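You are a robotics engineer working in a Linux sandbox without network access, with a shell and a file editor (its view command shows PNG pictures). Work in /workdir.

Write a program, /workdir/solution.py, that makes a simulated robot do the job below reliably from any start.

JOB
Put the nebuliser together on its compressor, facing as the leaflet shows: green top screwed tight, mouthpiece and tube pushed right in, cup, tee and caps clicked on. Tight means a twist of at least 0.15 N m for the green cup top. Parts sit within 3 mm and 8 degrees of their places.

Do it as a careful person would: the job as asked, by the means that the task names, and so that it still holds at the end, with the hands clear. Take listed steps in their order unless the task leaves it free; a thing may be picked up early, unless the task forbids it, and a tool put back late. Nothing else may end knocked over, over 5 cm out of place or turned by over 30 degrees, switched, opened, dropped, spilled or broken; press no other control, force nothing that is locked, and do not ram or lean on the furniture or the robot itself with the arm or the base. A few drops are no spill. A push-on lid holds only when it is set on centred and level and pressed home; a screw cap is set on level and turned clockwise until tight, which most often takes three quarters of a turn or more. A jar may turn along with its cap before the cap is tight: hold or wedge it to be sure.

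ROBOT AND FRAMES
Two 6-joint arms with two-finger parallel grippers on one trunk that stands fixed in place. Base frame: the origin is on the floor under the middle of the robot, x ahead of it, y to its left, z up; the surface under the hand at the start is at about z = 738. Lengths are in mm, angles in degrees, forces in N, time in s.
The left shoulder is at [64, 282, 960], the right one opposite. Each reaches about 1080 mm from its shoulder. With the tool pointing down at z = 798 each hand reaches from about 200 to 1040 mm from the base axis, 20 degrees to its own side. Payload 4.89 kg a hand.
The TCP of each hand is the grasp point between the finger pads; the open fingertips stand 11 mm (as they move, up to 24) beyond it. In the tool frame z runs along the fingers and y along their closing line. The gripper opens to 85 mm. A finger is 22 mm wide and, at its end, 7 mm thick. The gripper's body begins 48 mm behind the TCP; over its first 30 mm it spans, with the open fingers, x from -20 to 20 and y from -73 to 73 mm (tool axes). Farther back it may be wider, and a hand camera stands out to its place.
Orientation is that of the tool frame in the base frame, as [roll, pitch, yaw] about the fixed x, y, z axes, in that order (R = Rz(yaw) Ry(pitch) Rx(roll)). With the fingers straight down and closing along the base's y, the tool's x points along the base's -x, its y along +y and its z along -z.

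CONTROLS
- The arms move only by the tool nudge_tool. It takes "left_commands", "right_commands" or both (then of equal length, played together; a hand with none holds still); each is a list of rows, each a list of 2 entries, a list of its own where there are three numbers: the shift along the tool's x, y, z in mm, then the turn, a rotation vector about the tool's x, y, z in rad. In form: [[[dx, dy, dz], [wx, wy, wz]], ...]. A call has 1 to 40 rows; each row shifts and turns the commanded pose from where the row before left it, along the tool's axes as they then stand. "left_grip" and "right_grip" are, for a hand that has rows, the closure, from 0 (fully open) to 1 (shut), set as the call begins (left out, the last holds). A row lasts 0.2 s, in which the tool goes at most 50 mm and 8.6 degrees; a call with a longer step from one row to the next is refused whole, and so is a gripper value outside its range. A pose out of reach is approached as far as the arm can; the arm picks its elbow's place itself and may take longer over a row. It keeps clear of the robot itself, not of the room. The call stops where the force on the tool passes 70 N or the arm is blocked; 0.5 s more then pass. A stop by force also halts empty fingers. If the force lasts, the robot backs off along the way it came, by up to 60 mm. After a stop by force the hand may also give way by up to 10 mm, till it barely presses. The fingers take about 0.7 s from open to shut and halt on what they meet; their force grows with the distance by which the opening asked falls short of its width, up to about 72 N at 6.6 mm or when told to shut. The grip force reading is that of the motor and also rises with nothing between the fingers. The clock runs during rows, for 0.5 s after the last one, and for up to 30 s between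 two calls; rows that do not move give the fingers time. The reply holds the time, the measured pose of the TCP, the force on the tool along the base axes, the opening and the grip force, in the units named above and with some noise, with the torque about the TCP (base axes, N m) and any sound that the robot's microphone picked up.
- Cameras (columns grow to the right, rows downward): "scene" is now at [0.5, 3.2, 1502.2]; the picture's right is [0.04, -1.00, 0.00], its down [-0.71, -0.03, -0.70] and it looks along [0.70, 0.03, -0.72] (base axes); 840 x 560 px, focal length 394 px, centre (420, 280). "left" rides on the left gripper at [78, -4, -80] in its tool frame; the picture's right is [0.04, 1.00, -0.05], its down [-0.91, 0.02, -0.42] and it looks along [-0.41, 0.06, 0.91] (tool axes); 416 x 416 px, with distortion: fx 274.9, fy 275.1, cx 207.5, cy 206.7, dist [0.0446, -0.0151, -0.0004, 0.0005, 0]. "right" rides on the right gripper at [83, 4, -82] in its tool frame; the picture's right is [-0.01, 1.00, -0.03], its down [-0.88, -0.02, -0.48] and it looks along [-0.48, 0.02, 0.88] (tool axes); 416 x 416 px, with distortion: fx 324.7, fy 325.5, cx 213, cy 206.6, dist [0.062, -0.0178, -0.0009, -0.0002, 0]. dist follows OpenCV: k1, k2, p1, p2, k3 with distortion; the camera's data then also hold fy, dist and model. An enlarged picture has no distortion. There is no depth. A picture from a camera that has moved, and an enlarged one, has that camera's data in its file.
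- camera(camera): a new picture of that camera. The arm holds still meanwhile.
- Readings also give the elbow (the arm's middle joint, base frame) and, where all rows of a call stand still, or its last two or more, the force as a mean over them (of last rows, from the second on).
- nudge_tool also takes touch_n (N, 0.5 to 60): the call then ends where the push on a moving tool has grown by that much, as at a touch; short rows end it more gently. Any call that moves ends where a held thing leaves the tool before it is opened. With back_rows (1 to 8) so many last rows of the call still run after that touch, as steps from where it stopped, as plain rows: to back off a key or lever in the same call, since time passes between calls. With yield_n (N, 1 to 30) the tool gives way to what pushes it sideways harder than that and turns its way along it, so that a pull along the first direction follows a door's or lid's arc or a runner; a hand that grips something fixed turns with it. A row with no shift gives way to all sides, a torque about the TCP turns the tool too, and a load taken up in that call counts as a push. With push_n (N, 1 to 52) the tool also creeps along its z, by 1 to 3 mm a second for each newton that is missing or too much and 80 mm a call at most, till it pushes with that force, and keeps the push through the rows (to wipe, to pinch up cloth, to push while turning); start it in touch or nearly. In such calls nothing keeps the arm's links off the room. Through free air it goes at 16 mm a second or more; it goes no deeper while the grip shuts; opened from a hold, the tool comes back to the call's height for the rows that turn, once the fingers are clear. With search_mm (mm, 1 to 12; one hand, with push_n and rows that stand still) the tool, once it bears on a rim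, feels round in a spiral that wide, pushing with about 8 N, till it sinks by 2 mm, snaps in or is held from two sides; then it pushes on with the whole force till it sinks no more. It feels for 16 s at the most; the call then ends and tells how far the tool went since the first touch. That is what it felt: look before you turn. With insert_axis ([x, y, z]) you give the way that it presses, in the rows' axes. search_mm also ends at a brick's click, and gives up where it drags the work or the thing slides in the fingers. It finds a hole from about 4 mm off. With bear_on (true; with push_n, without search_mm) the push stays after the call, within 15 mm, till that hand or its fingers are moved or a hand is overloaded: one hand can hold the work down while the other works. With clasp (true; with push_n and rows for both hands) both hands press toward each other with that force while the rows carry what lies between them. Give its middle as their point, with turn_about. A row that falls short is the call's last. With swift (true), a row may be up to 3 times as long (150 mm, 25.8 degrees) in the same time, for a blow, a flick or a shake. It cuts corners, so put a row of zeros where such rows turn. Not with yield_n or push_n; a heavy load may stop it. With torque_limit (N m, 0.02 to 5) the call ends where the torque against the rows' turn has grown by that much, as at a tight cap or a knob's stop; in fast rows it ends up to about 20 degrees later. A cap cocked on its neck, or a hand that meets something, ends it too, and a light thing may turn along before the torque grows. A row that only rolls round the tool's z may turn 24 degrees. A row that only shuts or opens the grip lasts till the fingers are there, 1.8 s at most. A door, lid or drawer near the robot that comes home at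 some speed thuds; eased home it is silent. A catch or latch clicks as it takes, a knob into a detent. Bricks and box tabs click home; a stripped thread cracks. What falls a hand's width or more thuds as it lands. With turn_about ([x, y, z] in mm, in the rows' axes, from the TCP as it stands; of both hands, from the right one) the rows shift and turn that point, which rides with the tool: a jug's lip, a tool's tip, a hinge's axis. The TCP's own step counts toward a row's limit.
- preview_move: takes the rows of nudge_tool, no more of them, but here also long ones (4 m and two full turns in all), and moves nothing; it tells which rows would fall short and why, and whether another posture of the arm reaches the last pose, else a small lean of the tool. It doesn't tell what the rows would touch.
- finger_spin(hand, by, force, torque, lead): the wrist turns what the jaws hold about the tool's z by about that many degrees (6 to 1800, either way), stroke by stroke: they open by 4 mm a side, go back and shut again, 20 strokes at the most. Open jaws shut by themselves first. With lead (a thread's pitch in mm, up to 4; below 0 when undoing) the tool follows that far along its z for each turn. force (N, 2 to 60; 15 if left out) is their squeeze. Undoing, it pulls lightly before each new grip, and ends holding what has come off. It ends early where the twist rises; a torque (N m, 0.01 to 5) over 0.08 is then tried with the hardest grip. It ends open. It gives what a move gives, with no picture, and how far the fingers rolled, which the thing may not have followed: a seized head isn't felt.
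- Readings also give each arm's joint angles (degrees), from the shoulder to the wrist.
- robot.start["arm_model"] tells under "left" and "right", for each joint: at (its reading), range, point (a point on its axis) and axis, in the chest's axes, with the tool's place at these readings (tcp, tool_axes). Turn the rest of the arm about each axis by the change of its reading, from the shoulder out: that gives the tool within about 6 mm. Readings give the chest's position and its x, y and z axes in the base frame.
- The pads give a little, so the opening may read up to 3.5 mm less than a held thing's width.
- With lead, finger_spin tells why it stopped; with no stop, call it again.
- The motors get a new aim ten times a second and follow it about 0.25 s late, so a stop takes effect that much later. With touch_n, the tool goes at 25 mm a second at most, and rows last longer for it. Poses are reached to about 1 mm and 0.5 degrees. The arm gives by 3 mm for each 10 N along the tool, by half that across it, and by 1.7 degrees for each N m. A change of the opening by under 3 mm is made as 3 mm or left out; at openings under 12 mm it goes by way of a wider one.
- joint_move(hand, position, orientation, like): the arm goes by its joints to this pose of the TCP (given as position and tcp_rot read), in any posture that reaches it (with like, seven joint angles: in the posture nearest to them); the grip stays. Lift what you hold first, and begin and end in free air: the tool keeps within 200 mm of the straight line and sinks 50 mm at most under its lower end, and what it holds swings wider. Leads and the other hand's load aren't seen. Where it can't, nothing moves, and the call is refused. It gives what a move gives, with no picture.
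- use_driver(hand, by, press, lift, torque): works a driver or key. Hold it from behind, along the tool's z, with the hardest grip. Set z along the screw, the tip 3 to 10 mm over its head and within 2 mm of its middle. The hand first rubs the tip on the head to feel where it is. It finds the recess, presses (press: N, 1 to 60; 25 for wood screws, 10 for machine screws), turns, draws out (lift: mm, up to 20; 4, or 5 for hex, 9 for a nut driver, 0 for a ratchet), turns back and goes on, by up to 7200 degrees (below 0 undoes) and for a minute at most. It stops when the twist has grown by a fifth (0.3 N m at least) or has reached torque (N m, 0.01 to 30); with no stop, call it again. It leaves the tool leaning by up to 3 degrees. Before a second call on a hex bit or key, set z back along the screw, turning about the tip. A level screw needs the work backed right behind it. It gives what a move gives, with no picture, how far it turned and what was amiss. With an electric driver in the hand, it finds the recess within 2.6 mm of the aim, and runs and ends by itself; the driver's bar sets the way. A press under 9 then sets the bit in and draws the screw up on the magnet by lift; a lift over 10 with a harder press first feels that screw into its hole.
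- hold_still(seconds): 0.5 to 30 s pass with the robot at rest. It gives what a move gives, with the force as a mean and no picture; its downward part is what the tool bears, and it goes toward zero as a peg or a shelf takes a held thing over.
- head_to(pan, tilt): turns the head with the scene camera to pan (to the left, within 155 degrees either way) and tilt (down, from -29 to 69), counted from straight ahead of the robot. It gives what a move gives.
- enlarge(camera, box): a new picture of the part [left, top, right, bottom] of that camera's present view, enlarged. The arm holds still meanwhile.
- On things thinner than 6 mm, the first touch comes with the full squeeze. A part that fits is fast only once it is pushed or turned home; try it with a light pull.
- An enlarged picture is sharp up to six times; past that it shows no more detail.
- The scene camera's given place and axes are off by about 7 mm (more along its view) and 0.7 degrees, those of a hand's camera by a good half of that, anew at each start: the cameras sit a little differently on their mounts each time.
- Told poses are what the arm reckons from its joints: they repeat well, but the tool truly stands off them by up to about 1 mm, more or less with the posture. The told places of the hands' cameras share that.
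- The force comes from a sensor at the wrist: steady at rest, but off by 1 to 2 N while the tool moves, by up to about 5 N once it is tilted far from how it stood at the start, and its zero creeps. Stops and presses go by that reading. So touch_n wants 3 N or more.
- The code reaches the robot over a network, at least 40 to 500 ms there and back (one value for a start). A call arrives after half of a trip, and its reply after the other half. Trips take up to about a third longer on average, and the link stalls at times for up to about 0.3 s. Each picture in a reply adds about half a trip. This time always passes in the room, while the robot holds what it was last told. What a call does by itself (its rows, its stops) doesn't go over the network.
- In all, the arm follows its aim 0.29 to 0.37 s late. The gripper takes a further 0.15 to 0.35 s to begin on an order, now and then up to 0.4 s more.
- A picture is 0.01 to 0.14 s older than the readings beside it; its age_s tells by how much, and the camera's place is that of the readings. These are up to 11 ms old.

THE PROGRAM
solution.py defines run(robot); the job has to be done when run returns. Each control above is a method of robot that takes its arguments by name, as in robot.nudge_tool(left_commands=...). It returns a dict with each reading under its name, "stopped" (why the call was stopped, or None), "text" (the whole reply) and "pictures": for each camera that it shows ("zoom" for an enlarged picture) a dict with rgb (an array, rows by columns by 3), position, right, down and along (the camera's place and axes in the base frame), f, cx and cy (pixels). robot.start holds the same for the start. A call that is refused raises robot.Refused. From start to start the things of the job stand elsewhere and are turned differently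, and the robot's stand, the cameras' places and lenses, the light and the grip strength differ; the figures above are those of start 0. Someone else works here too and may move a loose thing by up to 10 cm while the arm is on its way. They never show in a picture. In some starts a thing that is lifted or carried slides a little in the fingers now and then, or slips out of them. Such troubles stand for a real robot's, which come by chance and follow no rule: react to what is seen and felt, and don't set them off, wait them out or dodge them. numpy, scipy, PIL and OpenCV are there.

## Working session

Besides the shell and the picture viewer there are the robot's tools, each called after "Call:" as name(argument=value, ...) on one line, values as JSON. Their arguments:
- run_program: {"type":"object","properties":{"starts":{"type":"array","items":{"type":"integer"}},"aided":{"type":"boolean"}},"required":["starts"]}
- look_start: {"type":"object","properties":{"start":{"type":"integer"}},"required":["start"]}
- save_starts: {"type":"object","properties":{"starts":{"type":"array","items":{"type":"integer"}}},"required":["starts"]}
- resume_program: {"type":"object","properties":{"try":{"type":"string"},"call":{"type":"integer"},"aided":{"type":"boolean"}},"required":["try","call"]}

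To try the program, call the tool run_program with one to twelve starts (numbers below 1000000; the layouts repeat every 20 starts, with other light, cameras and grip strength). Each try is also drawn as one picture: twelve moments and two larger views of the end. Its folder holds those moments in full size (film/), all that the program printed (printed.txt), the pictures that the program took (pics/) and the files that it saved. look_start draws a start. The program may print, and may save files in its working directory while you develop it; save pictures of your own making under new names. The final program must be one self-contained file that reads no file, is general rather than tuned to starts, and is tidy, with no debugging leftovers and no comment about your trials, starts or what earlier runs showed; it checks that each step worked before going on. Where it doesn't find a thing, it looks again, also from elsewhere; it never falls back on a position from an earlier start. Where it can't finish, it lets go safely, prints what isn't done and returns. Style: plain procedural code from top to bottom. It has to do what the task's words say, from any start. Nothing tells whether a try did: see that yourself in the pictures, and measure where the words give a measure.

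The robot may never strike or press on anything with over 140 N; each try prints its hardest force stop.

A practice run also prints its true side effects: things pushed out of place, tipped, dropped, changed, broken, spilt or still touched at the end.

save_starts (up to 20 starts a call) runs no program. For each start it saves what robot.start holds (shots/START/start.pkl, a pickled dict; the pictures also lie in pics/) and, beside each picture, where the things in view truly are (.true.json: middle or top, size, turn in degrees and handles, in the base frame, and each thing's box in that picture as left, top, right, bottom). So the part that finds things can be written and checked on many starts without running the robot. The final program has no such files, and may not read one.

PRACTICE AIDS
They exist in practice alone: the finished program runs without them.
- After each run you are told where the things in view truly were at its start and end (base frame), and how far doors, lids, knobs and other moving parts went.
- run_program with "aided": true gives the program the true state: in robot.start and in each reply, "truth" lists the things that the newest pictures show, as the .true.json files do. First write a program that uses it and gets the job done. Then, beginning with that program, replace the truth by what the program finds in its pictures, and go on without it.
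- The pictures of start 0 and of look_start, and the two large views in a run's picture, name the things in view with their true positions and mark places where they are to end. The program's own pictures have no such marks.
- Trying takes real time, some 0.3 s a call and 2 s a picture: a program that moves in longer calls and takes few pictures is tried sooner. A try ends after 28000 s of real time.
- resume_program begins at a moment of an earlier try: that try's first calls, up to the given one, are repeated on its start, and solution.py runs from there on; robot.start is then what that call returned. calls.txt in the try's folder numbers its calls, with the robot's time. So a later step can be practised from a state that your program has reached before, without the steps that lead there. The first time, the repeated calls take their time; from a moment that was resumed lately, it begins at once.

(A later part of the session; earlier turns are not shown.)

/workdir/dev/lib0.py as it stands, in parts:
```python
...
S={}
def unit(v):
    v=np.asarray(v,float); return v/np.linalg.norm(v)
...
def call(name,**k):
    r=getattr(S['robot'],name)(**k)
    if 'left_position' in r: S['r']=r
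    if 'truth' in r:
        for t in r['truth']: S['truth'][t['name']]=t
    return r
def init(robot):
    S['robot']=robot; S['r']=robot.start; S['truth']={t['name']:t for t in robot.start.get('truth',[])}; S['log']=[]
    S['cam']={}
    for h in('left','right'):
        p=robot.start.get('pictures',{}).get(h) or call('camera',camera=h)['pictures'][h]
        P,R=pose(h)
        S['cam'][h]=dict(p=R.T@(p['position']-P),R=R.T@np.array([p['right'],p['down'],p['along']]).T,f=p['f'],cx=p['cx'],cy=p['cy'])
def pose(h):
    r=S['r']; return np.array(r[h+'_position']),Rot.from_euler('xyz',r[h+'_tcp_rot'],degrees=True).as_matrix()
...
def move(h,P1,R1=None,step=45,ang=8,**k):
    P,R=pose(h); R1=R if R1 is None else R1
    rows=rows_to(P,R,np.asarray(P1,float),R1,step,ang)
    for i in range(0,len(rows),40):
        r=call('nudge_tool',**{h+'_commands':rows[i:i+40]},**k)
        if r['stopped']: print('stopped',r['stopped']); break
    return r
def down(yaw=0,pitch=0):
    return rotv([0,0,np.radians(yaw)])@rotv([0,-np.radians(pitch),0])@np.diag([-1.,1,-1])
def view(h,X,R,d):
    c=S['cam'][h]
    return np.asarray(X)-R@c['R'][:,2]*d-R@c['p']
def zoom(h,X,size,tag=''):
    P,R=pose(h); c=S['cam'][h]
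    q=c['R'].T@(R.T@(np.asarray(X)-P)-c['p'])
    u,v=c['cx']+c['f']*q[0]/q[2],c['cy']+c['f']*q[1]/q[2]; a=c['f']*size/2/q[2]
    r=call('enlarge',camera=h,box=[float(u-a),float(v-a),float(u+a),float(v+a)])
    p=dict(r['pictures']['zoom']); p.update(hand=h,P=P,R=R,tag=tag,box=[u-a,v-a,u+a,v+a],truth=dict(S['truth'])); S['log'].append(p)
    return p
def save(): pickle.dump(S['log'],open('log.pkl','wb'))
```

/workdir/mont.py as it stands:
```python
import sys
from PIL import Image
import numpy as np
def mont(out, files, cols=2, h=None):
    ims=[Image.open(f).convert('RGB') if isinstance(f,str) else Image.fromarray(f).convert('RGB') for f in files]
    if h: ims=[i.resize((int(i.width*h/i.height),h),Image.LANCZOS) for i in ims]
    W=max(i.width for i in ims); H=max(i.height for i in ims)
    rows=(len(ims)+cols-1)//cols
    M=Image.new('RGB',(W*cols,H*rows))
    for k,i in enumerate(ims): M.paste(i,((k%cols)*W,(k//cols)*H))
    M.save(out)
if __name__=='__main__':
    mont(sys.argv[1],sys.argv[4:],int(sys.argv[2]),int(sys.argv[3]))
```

View /tmp/a.png

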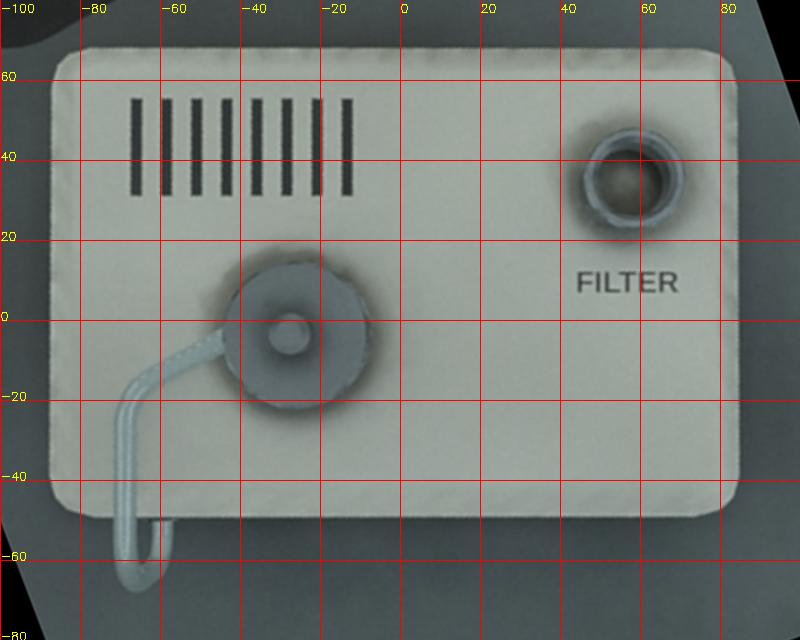

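```bash
cd /workdir; cat > dev/fitdims.py <<'E'
import numpy as np, cv2, pickle, sys
from scipy.spatial.transform import Rotation as Rot
sys.path.insert(0,'/workdir')
from mont import mont
def rotv(w): return Rot.from_rotvec(w).as_matrix()
AX={'z':np.eye(3),'x':np.array([[0,0,1.],[1,0,0],[0,1,0]])}
def lathe(prof,axis='z',at=(0,0,0),flat=None):
    return dict(prof=np.array(prof,float),A=AX[axis],at=np.array(at,float),flat=flat)
def kz(b,z): return np.interp(z,*b['flat']) if b['flat'] else np.ones_like(z)
def surf(b,t,a):
    p=np.vstack([b['prof'],b['prof'][:1]]); i=np.arange(len(p))
    z=np.interp(t%(len(p)-1),i,p[:,0]); r=np.interp(t%(len(p)-1),i,p[:,1]); z=z+0*a
    return np.stack([r*np.cos(a),r*np.sin(a)*kz(b,z),z],-1)@b['A'].T+b['at']
def inside(bs,X):
    out=np.zeros(X.shape[:-1],bool)
    for b in bs:
        if 'lut' not in b:
            b['lut']=cv2.erode(cv2.fillPoly(np.zeros((400,2600),np.uint8),[np.round((b['prof']+[130,0])*10).astype(np.int32)],1),np.ones((3,3)))
        q=(X-b['at'])@b['A']; r=np.hypot(q[...,0],q[...,1]/kz(b,q[...,2]))
        out|=b['lut'][np.clip(r*10+.5,0,399).astype(int),np.clip((q[...,2]+130)*10+.5,0,2599).astype(int)]>0
    return out
def facing(b,t,a,eye):
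    X=surf(b,t,a); n=np.cross(surf(b,t,a+.01)-surf(b,t,a-.01),surf(b,t+.01,a)-surf(b,t-.01,a))
    v=eye-X; return (n*v).sum(-1)/np.linalg.norm(v,axis=-1)/(np.linalg.norm(n,axis=-1)+1e-12)
def samples(m,eye,sp=1.0):
    out=[]
    for k,b in enumerate(m['b']):
        p=b['prof']; n=len(p)
        for i in range(n):
            d0=p[i]-p[i-1]; d1=p[(i+1)%n]-p[i]
            if p[i,1]>0:
                a=np.linspace(0,2*np.pi,int(6.28*p[i,1]/sp),endpoint=False); t=i+0*a
                f0,f1=facing(b,t-.02,a,eye),facing(b,t+.02,a,eye)
                cs=d0@d1/np.linalg.norm(d0)/np.linalg.norm(d1)
                w=np.where(f0*f1<0,1,np.where((f0>0)&(cs<.85),.4,0))
                out.append(np.c_[k+0*a,t,a,0*a,w][w>0])
            if abs(d1[0])>1.5 and p[i,1]>0:
                N=int(abs(d1[0])/sp); t=i+(np.arange(N)+.5)/N; a=np.linspace(0,2*np.pi,37)
                f=facing(b,t[:,None]+0*a,a+0*t[:,None],eye); I,J=np.nonzero(f[:,1:]*f[:,:-1]<0)
                aa=a[J]+(a[1]-a[0])*f[I,J]/(f[I,J]-f[I,J+1])
                out.append(np.c_[k+0*aa,t[I],aa,1+0*aa,1+0*aa])
    for k,(A,B) in enumerate(m.get('l',[])):
        N=max(1,int(np.linalg.norm(np.subtract(A,B))/sp/1.5)); t=(np.arange(N)+.5)/N
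        out.append(np.c_[-1-k+0*t,t,0*t,1+0*t,1+0*t])
    s=np.vstack(out); X,_=pts(m,s); v=eye-X; v/=np.linalg.norm(v,axis=1)[:,None]
    return s[~inside(m['b'],X[:,None]+v[:,None]*np.arange(.5,70,.7)[:,None]).any(1)]
def pts(m,s):
    X=np.zeros((len(s),3)); T=X.copy()
    for k in np.unique(s[:,0]).astype(int):
        i=s[:,0]==k; _,t,a,g,_=s[i].T
        if k>=0: X[i]=surf(m['b'][k],t,a); T[i]=surf(m['b'][k],t+.001*g,a+.001*(1-g))-X[i]
        else:
            A,B=np.array(m['l'][-1-k],float); X[i]=A+t[:,None]*(B-A); T[i]=B-A
    return X,T/np.linalg.norm(T,axis=1)[:,None]
def cam(p,c):
    A=np.array([p['right'],p['down'],p['along']]).T
    return p['position']+A@c[:3],A@rotv(c[3:]/100)
def proj(p,c,X):
    C,A=cam(p,c); q=(X-C)@A
    return q[...,:2]/q[...,2:]*p['f']+[p['cx'],p['cy']]
def match(p,u,n,sig):
    if 'im' not in p: p['im']=cv2.GaussianBlur(np.log(p['rgb'].astype('f4')+25),(0,0),1.0)
    st=max(.5,sig/6); d=np.arange(-18,19)*st
    g=u[:,None]+n[:,None]*d[:,None]; e=max(st*.6,.8)
    smp=lambda g: cv2.remap(p['im'],g[...,0].astype('f4'),g[...,1].astype('f4'),cv2.INTER_LINEAR,borderMode=cv2.BORDER_REPLICATE)
    G=np.linalg.norm(smp(g+e*n[:,None]-.5)-smp(g-e*n[:,None]-.5),axis=-1)
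    pk=(G[:,1:-1]>=G[:,2:])&(G[:,1:-1]>G[:,:-2])
    off=d[1:-1]+st*np.clip(.5*(G[:,:-2]-G[:,2:])/(G[:,:-2]-2*G[:,1:-1]+G[:,2:]-1e-9),-.5,.5)
    G=G[:,1:-1]; W=pk*G**2/(G**2+.12**2)*(G>.035)*np.exp(-.5*(off/sig)**2)
    return (W*off).sum(1)/(W.sum(1)+1e-9),W.sum(1)/(W.sum(1)+.1)
def solve(obs,par,free,sigs,prior={}):
    """obs: (shot, modelfn, posekey, scalekey, camkey)"""
    names=[(k,i) for k in free for i in (free[k] if free[k] is not None else range(len(par[k])))]
    p0={k:np.array(v,float) for k,v in par.items()}
    for k in par: par[k]=np.array(par[k],float)
    def world(par,o,X): return X*par[o[3]][0]@rotv(par[o[2]][3:]/50).T+par[o[2]][:3]
    for sig in sigs:
        H=np.zeros((len(names),)*2); g=np.zeros(len(names)); st=[]
        for o in obs:
            p=o[0]; m=o[1](par); C,_=cam(p,par[o[4]])
            eye=(C-par[o[2]][:3])@rotv(par[o[2]][3:]/50)/par[o[3]][0]
            s=samples(m,eye); X,T=pts(m,s); u=proj(p,par[o[4]],world(par,o,X)); t=proj(p,par[o[4]],world(par,o,X+.01*T))-u
            n=t[:,::-1]*[1,-1]/np.linalg.norm(t,axis=1)[:,None]; px=p['f']/np.linalg.norm(C-par[o[2]][:3])
            d,w=match(p,u,n,max(sig*px,.7)); w=w*s[:,4]*((u>3)&(u<413)).all(1); d/=px
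            J=np.zeros((len(s),len(names)))
            for j,(k,i) in enumerate(names):
                if k not in o[2:] and k!=o[1].__name__: continue
                q=dict(par); q[k]=par[k].copy(); q[k][i]+=1e-3
                Xq=pts(o[1](q),s)[0] if k==o[1].__name__ else X
                J[:,j]=((proj(p,q[o[4]],world(q,o,Xq))-u)*n).sum(1)/px/1e-3
            H+=J.T@(J*w[:,None]); g+=J.T@(w*d); st.append((w.sum()/s[:,4].sum(),np.sqrt((w*d*d).sum()/(w.sum()+1e-9)))); p['u']=u; p['w']=s[:,4]
        for j,(k,i) in enumerate(names):
            pr=prior.get(k,1e-3); pr=pr[i] if np.ndim(pr) else pr
            H[j,j]+=pr; g[j]+=pr*(p0[k][i]-par[k][i])
        x=np.linalg.solve(H,g)
        for j,(k,i) in enumerate(names): par[k][i]+=x[j]
    return np.round(st,2)
def draw(p,k=2):
    im=cv2.resize(p['rgb'],None,fx=k,fy=k,interpolation=cv2.INTER_CUBIC)
    for (x,y),w in zip(p['u']*k-.5,p['w']): cv2.circle(im,(int(round(x)),int(round(y))),1,(255,0,0) if w>.5 else (255,255,0),-1)
    return im
def comp(par):
    sx,sy,x0,w,y0,y1,rd,hd,rs,hs,ro,ri,ho=par['comp']; pitch=7.8
    l=[]
    for i in range(8):
        a,b=x0+pitch*i-w/2,x0+pitch*i+w/2
        l+=[((a,y0,0),(a,y1,0)),((b,y0,0),(b,y1,0)),((a,y0,0),(b,y0,0)),((a,y1,0),(b,y1,0))]
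    return dict(l=l,b=[lathe([(0,0),(0,rd),(hd,rd),(hd,rs),(hs-1,rs),(hs,rs-1),(hs,0)]),lathe([(0,ri),(0,ro),(ho,ro),(ho,ri+1.2),(ho-1.2,ri)],at=(sx,sy,0))])
E
cat > /tmp/f1.py <<'E'
import sys; sys.path.insert(0,'/workdir/dev')
from fitdims import *
np.set_printoptions(precision=2,suppress=True,linewidth=160)
L=pickle.load(open('runs/004_start2/log.pkl','rb'))
a=np.radians(143); R=rotv([0,0,a]); s=1.111
par=dict(comp=[85,40,-41,2.9,36,61,18.5,9,5,19,12.3,9,9.5],pc=np.r_[R@[-26,-4,69]*s+[647,-8,742],0,0,a*50],s2=[s],left2=np.zeros(6),right2=np.zeros(6))
obs=[(p,comp,'pc','s2',p['hand']+'2') for p in L[:12]]
print(solve(obs,par,dict(pc=[0,1,2,5],left2=None,right2=None),[4,4,3,3,3,2,2,2,1.5,1.5],dict(left2=[1,1,1,10,10,10],right2=[1,1,1,10,10,10])).T)
print(solve(obs,par,dict(pc=[0,1,2,5],left2=None,right2=None,comp=None,s2=None),[1.5,1.5,1,1,1,.7,.7,.5,.5,.4,.4]).T)
for k,v in par.items(): print(k,v)
pickle.dump(par,open('dev/par.pkl','wb'))
mont('/tmp/a.png',[draw(L[i])[100:750,50:800] for i in (0,2,7,10)],2)
E
time python3 /tmp/f1.py
```

```text
[[0.89 0.87 0.9  0.88 0.88 0.87 0.89 0.89 0.89 0.89 0.89 0.88]
 [0.57 0.68 0.61 0.62 0.64 0.65 0.57 0.6  0.53 0.64 0.5  0.55]]
[[0.74 0.7  0.81 0.76 0.79 0.69 0.76 0.76 0.78 0.8  0.79 0.72]
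 [0.31 0.35 0.31 0.32 0.3  0.31 0.27 0.29 0.34 0.31 0.3  0.28]]
comp [ 84.68  38.99 -42.54   2.75  36.13  61.31  18.4    7.78   4.69  19.74  12.39   9.21   9.27]
pc [671.22 -20.59 818.05   0.     0.   124.86]
s2 [1.12]
left2 [ 4.63  1.05 -9.4   1.13 -1.43 -0.02]
right2 [ -2.85  -2.4  -11.96   0.96   1.01  -0.  ]
real	0m7.559s
user	0m7.050s
sys	0m0.599s
```

View /tmp/a.png

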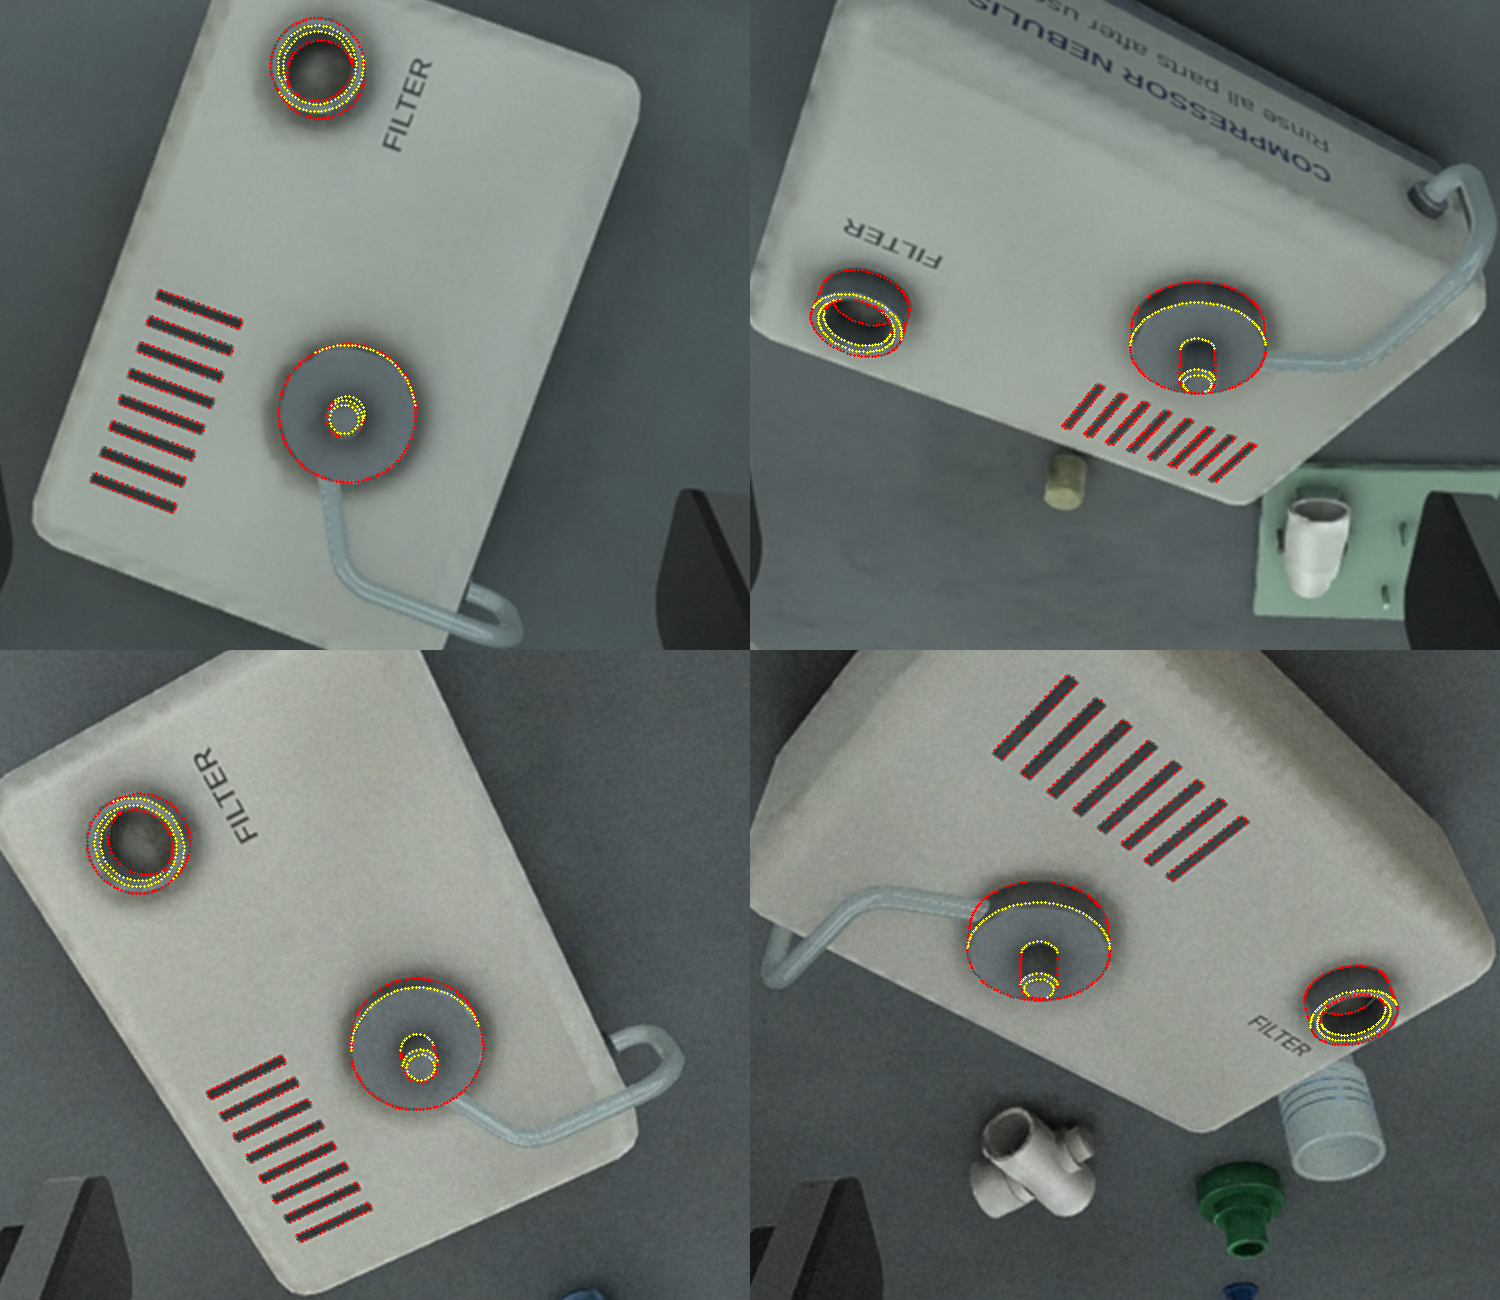

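```bash
cd /workdir; cat > /tmp/o.py <<'E'
import pickle, numpy as np, cv2,sys
sys.path.insert(0,'/workdir')
from mont import mont
import json
ims=[]
for s in (2,4,6,10,11,13,14,17,18):
    p=pickle.load(open(f'shots/{s}/start.pkl','rb'))['pictures']['scene']
    z=json.load(open(f'shots/{s}/pics/000_scene.true.json'))['things'][0]['foot_top_z'][0]
    k=2.5
    ys,xs=np.meshgrid(np.arange(850,-750,-k),np.arange(1400,200,-k))
    X=np.stack([xs,ys,0*xs+z],-1)
    q=(X-p['position'])@np.array([p['right'],p['down'],p['along']]).T
    im=cv2.remap(p['rgb'],(p['cx']+p['f']*q[...,0]/q[...,2]).astype('f4'),(p['cy']+p['f']*q[...,1]/q[...,2]).astype('f4'),cv2.INTER_CUBIC)
    for x in range(400,1400,200):
        for y in range(-600,801,200): cv2.circle(im,(int((850-y)/k),int((1400-x)/k)),2 if y else 3,(255,0,0),-1)
    cv2.putText(im,str(s),(5,20),0,.7,(255,255,0),2)
    ims.append(im)
mont('/tmp/a.png',ims,3)
E
python3 /tmp/o.py
```

```text
(no output)
```

View /tmp/a.png

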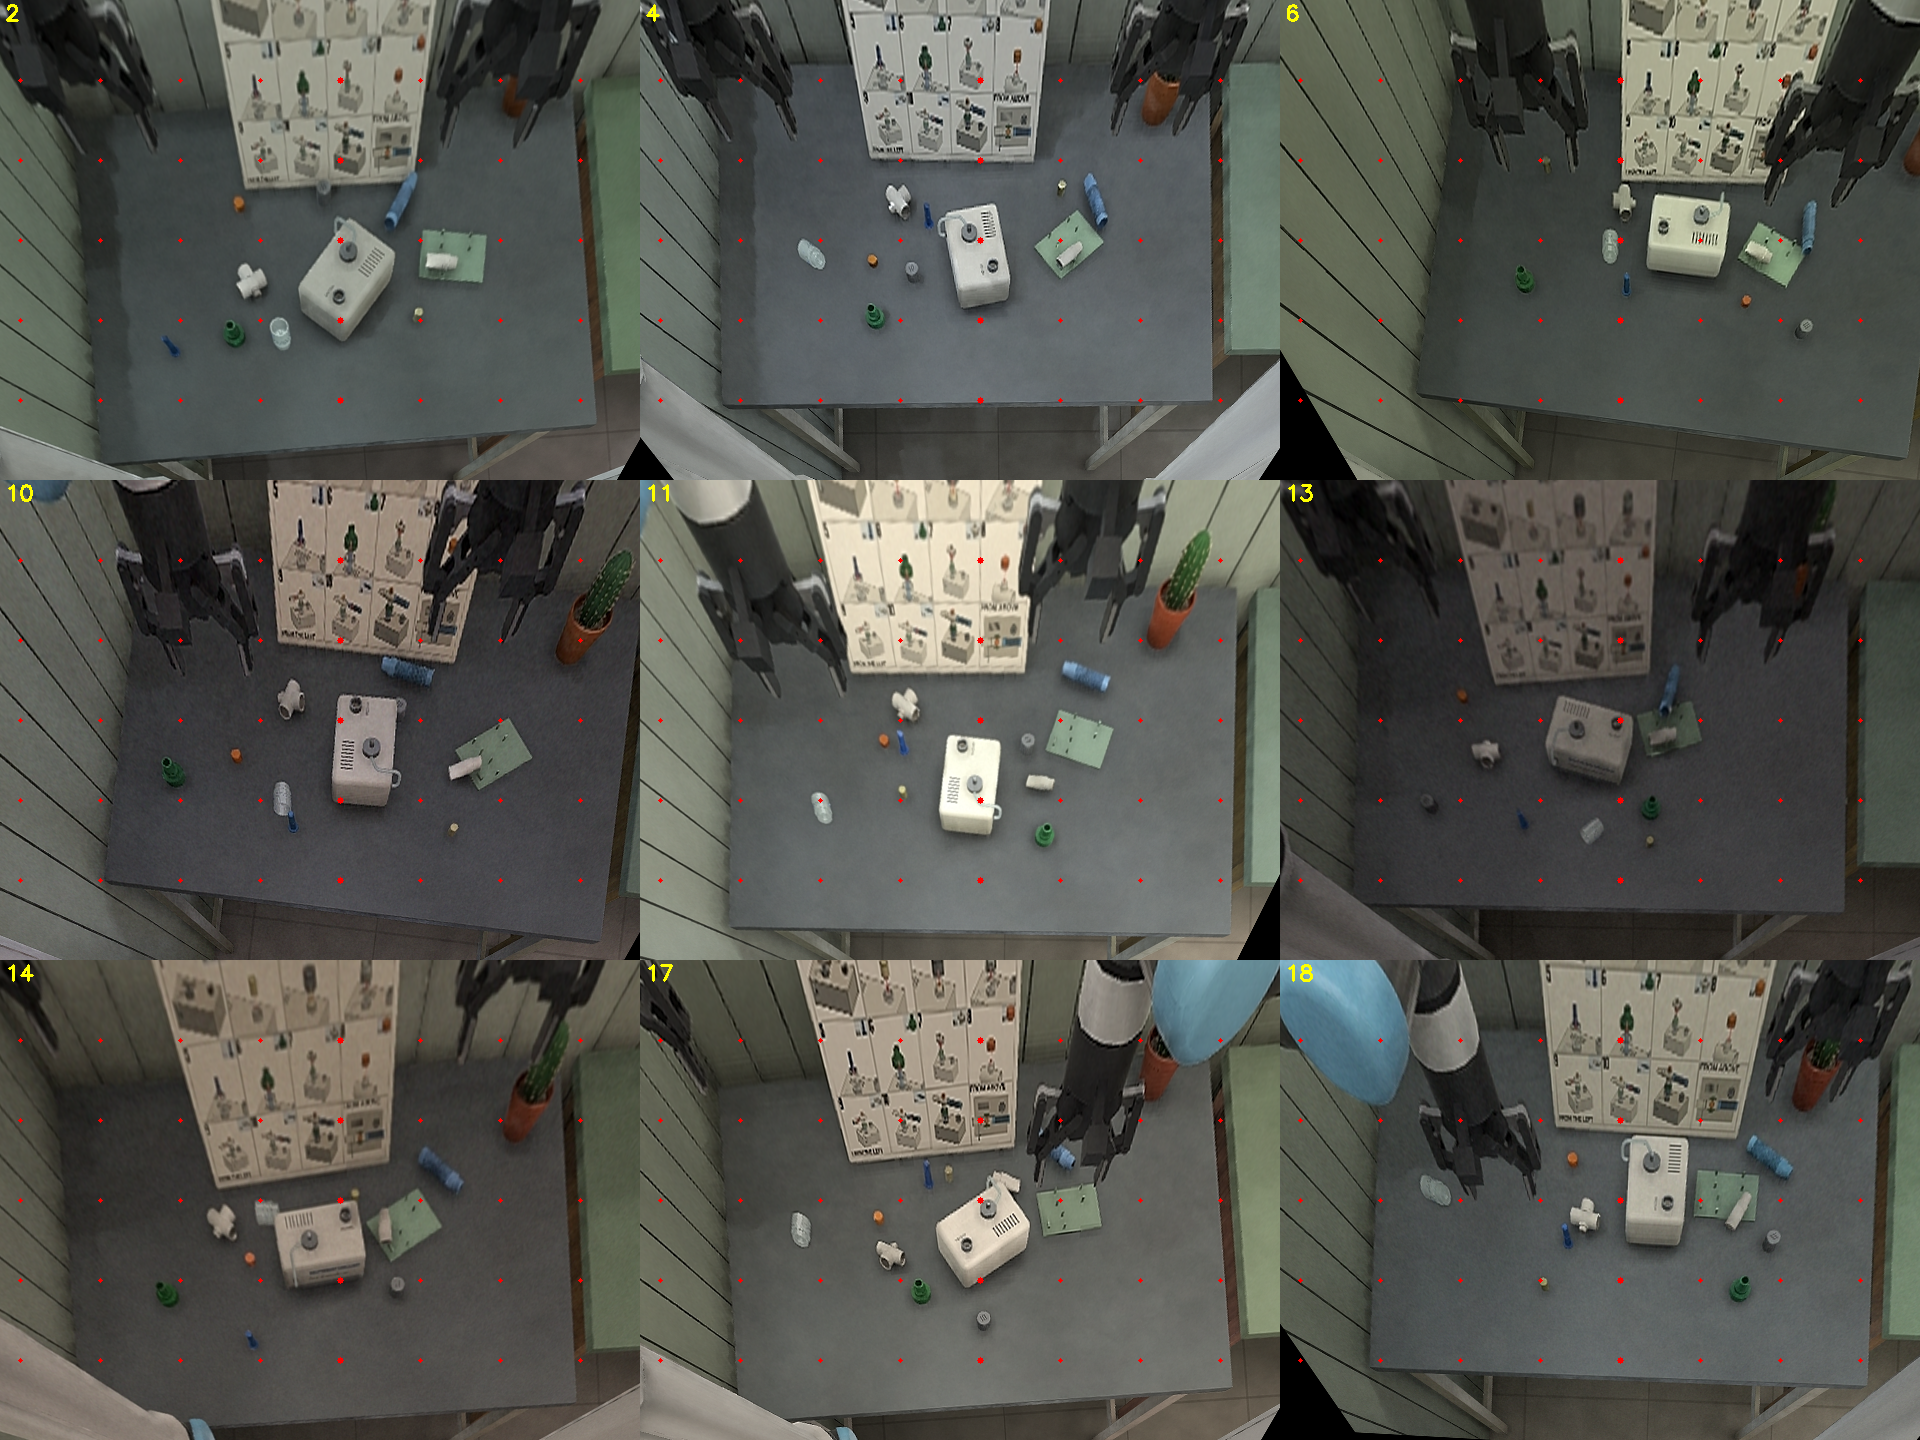

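```bash
cd /workdir
cat > dev/e3.py <<'E'
def szoom(X,size,tag):
    p=S['robot'].start['pictures']['scene']; q=np.array([p['right'],p['down'],p['along']])@(X-p['position'])
    u,v=p['cx']+p['f']*q[0]/q[2],p['cy']+p['f']*q[1]/q[2]; a=p['f']*size/2/q[2]
    p=dict(call('enlarge',camera='scene',box=[float(x) for x in(u-1.5*a,v-a,u+1.5*a,v+a)])['pictures']['zoom'])
    p.update(hand='scene',tag=tag,poses={h:pose(h) for h in('left','right')}); S['log'].append(p)
def run(robot):
    init(robot)
    park={'left':[450,400,1100],'right':[450,-450,1100]}
    for h in park: move(h,park[h],down())
    X=np.array([671,-20.6,818])+rotv([0,0,np.radians(143)])@[25,25,0]
    for h in park:
        for yaw,pitch,d in [(0,-25,400),(0,-25,170),(-80,-10,170),(-80,20,350),(0,30,190),(0,25,400),(80,20,190),(80,-10,350)]:
            R=down(yaw+(-20 if h=='left' else 20),pitch)
            move(h,view(h,X,R,d),R); zoom(h,X,180,'comp')
        if h=='right':
            p=robot.start['pictures']['scene']; T=np.array([480,0,1050.]); v=unit(T-p['position'])
            z=np.array([0,1.,0]); z=unit(z-v*(z@v))
            z=unit(rotv(v*np.radians(35))@z)
            if z[0]<0: z=unit(rotv(-v*np.radians(70))@z)
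            z=unit(np.cross(v,[0,1,0])); z=-z if z[2]>0 else z
            for x in(-v,np.cross(z,v)):
                R=np.array([x,np.cross(z,x),z]).T
                for g in(0,.45,.7):
                    move(h,T+z*80,R,right_grip=g); call('hold_still',seconds=1); szoom(T,280,'grip')
                    if g>.5: S['log'].append(dict(call('camera',camera=h)['pictures'][h],tag='raw'))
        move(h,park[h],down())
    save()
E
cat dev/lib0.py dev/e3.py > solution.py
```

```text
(no output)
```

Call:
run_program(starts=[2], aided=true)

```text
start 2: the program ran to its end; ended at 72 s after 56 calls; force stops 0; side effects: none; picture: runs/005_start2/film.png
truly, at the start (base frame, mm): nebuliser compressor middle [647.0, -8.0, 791.0], turned 143.0 degrees; felt filter middle [587.0, -193.0, 754.0], turned -42.0 degrees; blue jet baffle middle [506.0, 406.0, 767.0], turned -29.0 degrees; mouthpiece middle [708.0, -248.0, 762.0], turned -95.0 degrees; ribbed tube middle [860.0, -153.0, 757.0], turned 153.0 degrees; filter cover middle [879.0, 35.0, 756.0], turned -10.0 degrees; nebuliser cup middle [527.0, 139.0, 769.0], turned -82.0 degrees; green cup top middle [541.0, 256.0, 763.0], turned 28.0 degrees; white tee piece middle [661.0, 212.0, 758.0], turned -58.0 degrees; orange valve cap middle [859.0, 242.0, 749.0], turned -177.0 degrees; drying rack middle [736.0, -282.0, 751.0], turned -95.0 degrees
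truly, at the end (base frame, mm): nebuliser compressor middle [647.0, -8.0, 791.0], turned 143.0 degrees; felt filter middle [587.0, -193.0, 754.0], turned -42.0 degrees; blue jet baffle middle [506.0, 406.0, 767.0], turned -29.0 degrees; mouthpiece middle [708.0, -248.0, 762.0], turned -95.0 degrees; ribbed tube middle [860.0, -153.0, 757.0], turned 153.0 degrees; filter cover middle [879.0, 35.0, 756.0], turned -10.0 degrees; nebuliser cup middle [527.0, 139.0, 769.0], turned -82.0 degrees; green cup top middle [541.0, 256.0, 763.0], turned 28.0 degrees; white tee piece middle [661.0, 212.0, 758.0], turned -58.0 degrees; orange valve cap middle [859.0, 242.0, 749.0], turned -177.0 degrees
```

```bash
cd /workdir; cat > /tmp/f2.py <<'E'
import sys; sys.path.insert(0,'/workdir/dev')
from fitdims import *
np.set_printoptions(precision=2,suppress=True,linewidth=160)
L=pickle.load(open('runs/004_start2/log.pkl','rb'))[:12]
M=pickle.load(open('runs/005_start2/log.pkl','rb'))
par=pickle.load(open('dev/par.pkl','rb'))
par['left2']*=0; par['right2']*=0; par['s2'][0]=1.08
obs=[(p,comp,'pc','s2',p['hand']+'2') for p in L+[p for p in M if p['tag']=='comp']]
solve(obs[:12],par,dict(pc=[0,1,2,5],left2=None,right2=None),[4,4,3,3,3,2,2,2,1.5,1.5],dict(left2=[1,1,1,10,10,10],right2=[1,1,1,10,10,10]))
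print(solve(obs,par,dict(pc=[0,1,2,5],left2=None,right2=None,comp=None,s2=None),[1.5,1.5,1,1,1,.7,.7,.5,.5,.4,.4]).T)
for k,v in par.items(): print(k,v)
print(par['s2'][0])
pickle.dump(par,open('dev/par2.pkl','wb'))
for o in obs[12:]:
    q={k:v.copy() for k,v in par.items()}
    st=solve([o],q,{o[4]:[0,1,2,5]},[.7,.5,.4]); print(o[4],q[o[4]]-par[o[4]],st)
ims=[]
for p in M:
    if p['tag']=='grip':
        P,R=p['poses']['right']; ax=1 if len(ims)<3 else 0
        a,b=np.meshgrid(np.arange(-110,130,.5),np.arange(-200,40,.5))
        X=P+a[...,None]*R[:,ax]+b[...,None]*R[:,2]; u=proj(p,np.zeros(6),X).astype('f4')
        im=cv2.remap((255*(p['rgb']/255)**.5).astype('u1'),u[...,0],u[...,1],cv2.INTER_LINEAR)
        for x in range(-100,130,20):
            for y in range(-200,40,20): cv2.circle(im,((x+110)*2,(y+200)*2),1 if x%100 or y%100 else 3,(255,0,0),-1)
        ims.append(im)
mont('/tmp/a.png',ims[:4]+[ims[5],[p for p in M if p['tag']=='raw'][0]['rgb']],3)
E
time python3 /tmp/f2.py
```

```text
[[0.73 0.69 0.8  0.77 0.78 0.69 0.75 0.76 0.78 0.81 0.76 0.73 0.76 0.74 0.73 0.8  0.81 0.85 0.84 0.77 0.77 0.76 0.76 0.81 0.84 0.85 0.85 0.78]
 [0.29 0.34 0.32 0.29 0.31 0.32 0.28 0.27 0.31 0.25 0.4  0.3  0.21 0.27 0.26 0.33 0.28 0.2  0.22 0.23 0.19 0.25 0.25 0.24 0.28 0.25 0.24 0.22]]
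comp [ 84.76  39.01 -42.49   2.82  36.12  61.37  18.44   7.78   4.73  19.78  12.53   9.22   9.41]
pc [670.39 -20.22 818.2    0.     0.   124.75]
s2 [1.08]
left2 [ 4.03  0.43  0.14  0.93 -1.27  0.17]
right2 [-1.62 -1.85 -2.44  1.12  0.61  0.23]
1.0794751451222768
left2 [-0.04 -0.23  0.12  0.    0.   -0.18] [[0.77 0.2 ]]
left2 [-0.35 -0.01 -0.02  0.    0.   -0.03] [[0.76 0.22]]
left2 [-0.26  0.22 -0.17  0.    0.   -0.1 ] [[0.75 0.22]]
left2 [-0.25  0.39 -0.09  0.    0.   -0.27] [[0.83 0.18]]
left2 [ 0.18 -0.17  0.28  0.    0.   -0.11] [[0.83 0.23]]
left2 [-0.15 -0.03  0.12  0.    0.   -0.15] [[0.85 0.18]]
left2 [-0.    0.05  0.37  0.    0.   -0.15] [[0.84 0.19]]
left2 [ 0.15 -0.04  0.27  0.    0.   -0.2 ] [[0.78 0.2 ]]
right2 [0.02 0.07 0.31 0.   0.   0.05] [[0.77 0.18]]
right2 [0.15 0.2  0.48 0.   0.   0.02] [[0.77 0.19]]
right2 [0.21 0.12 0.34 0.   0.   0.16] [[0.78 0.18]]
right2 [ 0.3  -0.04  0.46  0.    0.    0.08] [[0.83 0.2 ]]
right2 [0.1  0.17 0.21 0.   0.   0.05] [[0.85 0.24]]
right2 [ 0.08  0.17 -0.11  0.    0.    0.  ] [[0.86 0.21]]
right2 [-0.23  0.1   0.26  0.    0.    0.08] [[0.85 0.2 ]]
right2 [-0.01 -0.08 -0.26  0.    0.   -0.02] [[0.78 0.21]]
real	0m16.430s
user	0m13.976s
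sys	0m1.153s
```

View /tmp/a.png

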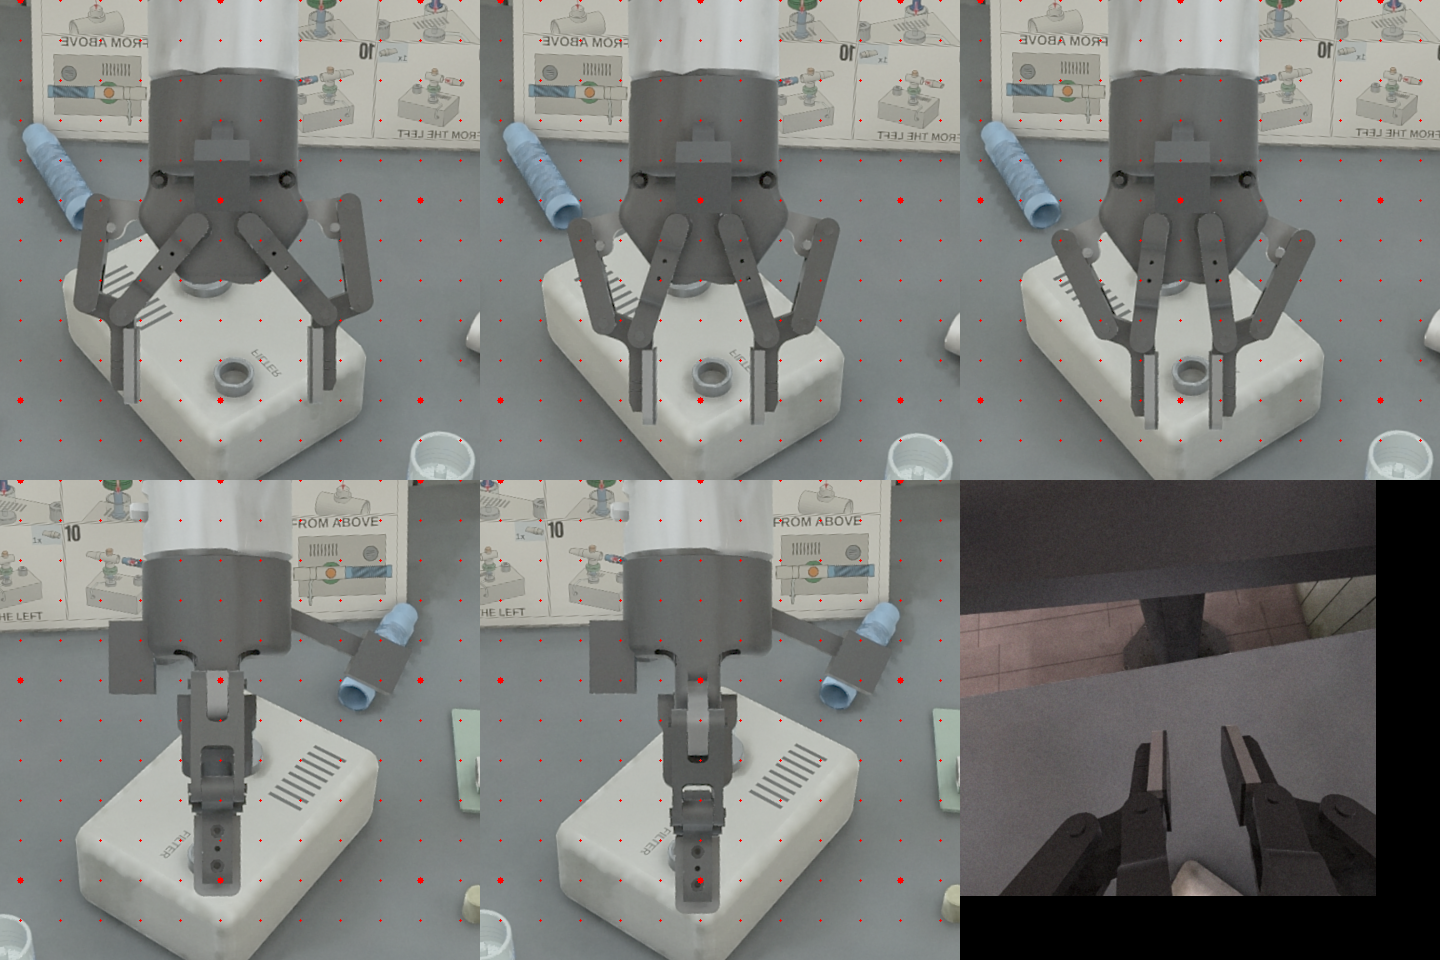

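```bash
cd /workdir
cat > dev/f3.py <<'E'
import sys; sys.path.insert(0,'/workdir/dev')
from fitdims import *
np.set_printoptions(precision=2,suppress=True,linewidth=160)
L={1:pickle.load(open('runs/003_start1/log.pkl','rb')),2:pickle.load(open('runs/004_start2/log.pkl','rb'))}
par=pickle.load(open('dev/par2.pkl','rb'))
def felt(par):
    r,h,c=par['felt']; return dict(b=[lathe([(0,0),(0,r-c),(c,r),(h-c,r),(h,r-c),(h,0)])])
def baffle(par):
    rf,hf,r1,h1,r2,h,c=par['baffle']; return dict(b=[lathe([(0,0),(0,rf),(hf,rf),(hf,r1),(h1,r1),(h1,r2),(h-c,r2),(h,r2-c),(h,0)])])
def cover(par):
    r,h,c=par['cover']; return dict(b=[lathe([(0,0),(0,r),(h-c,r),(h,r-c),(h,0)])])
def cap(par):
    r,h,c=par['cap']; return dict(b=[lathe([(0,0),(0,r),(h-c,r),(h,r-c),(h,0)])])
def cup(par):
    rf,hf,r,h,ri,hi,rp,hp=par['cup']; return dict(b=[lathe([(0,0),(0,rf),(hf,rf),(hf,r),(h,r),(h,ri),(hi,ri),(hi,rp),(hp-1,rp),(hp,rp-1),(hp,0)])])
def top(par):
    r,h0,r1,h1,r2,h,ri=par['top']; return dict(b=[lathe([(0,ri),(0,r),(h0,r),(h0,r1),(h1,r1),(h1,r2),(h-.7,r2),(h,r2-.7),(h,ri)])])
def tee(par):
    r,h0,r1,za,rc,hc,rp,h,ra,la,ri,rj=par['tee']
    return dict(b=[lathe([(0,ri),(0,r),(h0,r),(za-10,r1),(za-10,0),(16,0),(16,ri)]),lathe([(za+10,0),(za+10,rc),(hc,rc),(hc,rp),(h-1,rp),(h,rp-1),(h,0)]),
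      lathe([(-la,rj),(-la,ra),(la,ra),(la,rj)],'x',(0,0,za))])
def mouth(par):
    rs,ls,rc,lc,rb,l,k,km,rm,ri=par['mouth']; m=(lc+l)/2
    return dict(b=[lathe([(0,ri),(0,rs-.8),(.8,rs),(ls,rs),(ls,rc),(lc,rc),(m,rm),(l,rb),(l,rb-1.7),(lc,ri)],flat=([lc,m,l],[1,km/10,k/10]))])
def tube(par):
    rs,ls,rc,lc,rr,le,re,l,ri=par['tube']
    return dict(b=[lathe([(0,ri),(0,rs-.8),(.8,rs),(ls,rs),(ls,rc),(lc,rc),(lc,rr),(le,rr),(le,re),(l,re),(l,re-1.7)])])
par.update(felt=[8.5,20,1.1],baffle=[11.3,2,7.4,22,6.9,44,1.8],cover=[15.8,24,1],cap=[11,12.5,1.3],cup=[16.5,13.5,19.4,48.5,16.6,17,3.7,36],top=[23,15,15,21,10.5,38,8],
 tee=[14.3,18,12,34,9.5,50,6.8,58,13.8,31,11.3,11.3],mouth=[10.5,17,13,28,13.5,66,4.5,7,13.3,8.5],tube=[10.5,17,13,31,12,104,12.5,116,8.5])
N={'felt filter':felt,'blue jet baffle':baffle,'filter cover':cover,'orange valve cap':cap,'nebuliser cup':cup,'green cup top':top,'white tee piece':tee,'mouthpiece':mouth,'ribbed tube':tube}
par.update(s1=[1.0795*183/200],left1=np.zeros(6),right1=np.zeros(6))
obs=[];free={}
for st in L:
    for n,f in N.items():
        t=L[st][0]['truth'][n]; s=par[f's{st}'][0]; k=f'p{f.__name__}{st}'; Rz=rotv([0,0,np.radians(t['yaw'])])
        o=[(p,f,k,f's{st}',p['hand']+str(st)) for p in L[st] if p['tag']==n]
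        Rs=[Rz]; H=t['size'][2]; free[k]=[0,1,2]+([5] if f is tee else [])
        if f in(mouth,tube):
            H=t['size'][0]; Rs=[Rz@rotv([0,0,a])@rotv([0,np.radians(90+(t['tilt'] if f is mouth else 0)),0])@rotv([0,0,np.pi/2]) for a in(0,np.pi)]; free[k]=None
        elif t['tilt']: Rs=[Rz@rotv([0,0,a*np.pi/2])@rotv([np.radians(t['tilt']),0,0]) for a in range(4)]; free[k]=None
        best=[]
        for R in Rs:
            par[k]=np.r_[t['centre']-R[:,2]*H/2,Rot.from_matrix(R).as_rotvec()*50]
            r=solve(o,par,{k:free[k]},[3,3,2,2,1.5,1.5,1],{k:1}); best.append((r[:,0].mean(),par[k].copy()))
        par[k]=max(best,key=lambda b:b[0])[1]; obs+=o
free.update(left1=None,right1=None,s1=None)
pr={k:.3 for k in par}
solve(obs,par,free,[2,2,1.5,1.5,1],pr)
free.update({f.__name__:None for f in N.values()})
r=solve(obs,par,free,[1,1,1,.7,.7,.5,.5,.4,.4,.3],pr)
for f in N.values(): print(f.__name__,par[f.__name__],*[np.r_[par[f'p{f.__name__}{s}'][:3],rotv(par[f'p{f.__name__}{s}'][3:]/50)[2]] for s in(1,2)])
print(par['s1'],par['left1'],par['right1'])
pickle.dump(par,open('dev/par3.pkl','wb'))
mont('/tmp/a.png',[draw(L[1][i]) for i in (8,9,11,12,18,22,26)]+[draw(L[2][i]) for i in (24,27,39,47,50)],4,420)
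E
time python3 dev/f3.py
```

```text
felt [ 8.76 18.64 -0.01] [ 473.42 -256.55  750.15    0.      0.      1.  ] [ 586.56 -193.25  743.25   -0.      0.      1.  ]
baffle [11.6   0.43  7.15 20.79  6.6  42.64  1.94] [433.52 102.03 752.66  -0.     0.     1.  ] [506.46 405.73 744.79  -0.     0.     1.  ]
cover [16.08 23.19 -0.04] [ 638.13 -150.92  749.48    0.      0.      1.  ] [878.57  35.44 742.45  -0.     0.     1.  ]
cap [11.2  10.9  -0.03] [561.53 227.57 750.47   0.     0.     1.  ] [858.93 241.87 742.57   0.     0.     1.  ]
cup [16.41 12.42 19.53 48.25 16.61 16.22  3.87 37.46] [727.93 132.59 770.15   0.     1.    -0.02] [527.45 138.62 742.18  -0.     0.     1.  ]
top [23.32 12.77 15.41 20.56 10.68 37.69  8.19] [439.27 297.01 750.69  -0.     0.     1.  ] [541.02 255.85 742.5    0.     0.     1.  ]
tee [14.39 17.6  13.42 31.58 10.68 49.49  7.76 58.21 14.13 31.11 13.39 13.13] [647.84 198.43 750.54  -0.     0.     1.  ] [687.02 228.4  763.56  -0.     0.98  -0.19]
mouth [10.66 17.75 13.16 29.55 13.57 66.42  4.54  6.16 14.18  8.64] [ 461.82 -115.74  767.92    0.02    0.98   -0.19] [ 704.33 -282.94  761.12   -0.      1.      0.02]
tube [ 10.77  17.34  13.24  31.13  13.02 104.95  13.2  116.77   8.78] [ 542.73 -346.14  762.45    0.      1.     -0.  ] [ 915.72 -181.92  756.71   -0.      1.      0.  ]
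[0.98] [ 0.53 -2.94 11.64 -0.72 -0.24  0.09] [-1.49  0.31 -7.3  -0.23  0.8  -0.21]
real	0m31.862s
user	0m42.367s
sys	0m2.146s
```

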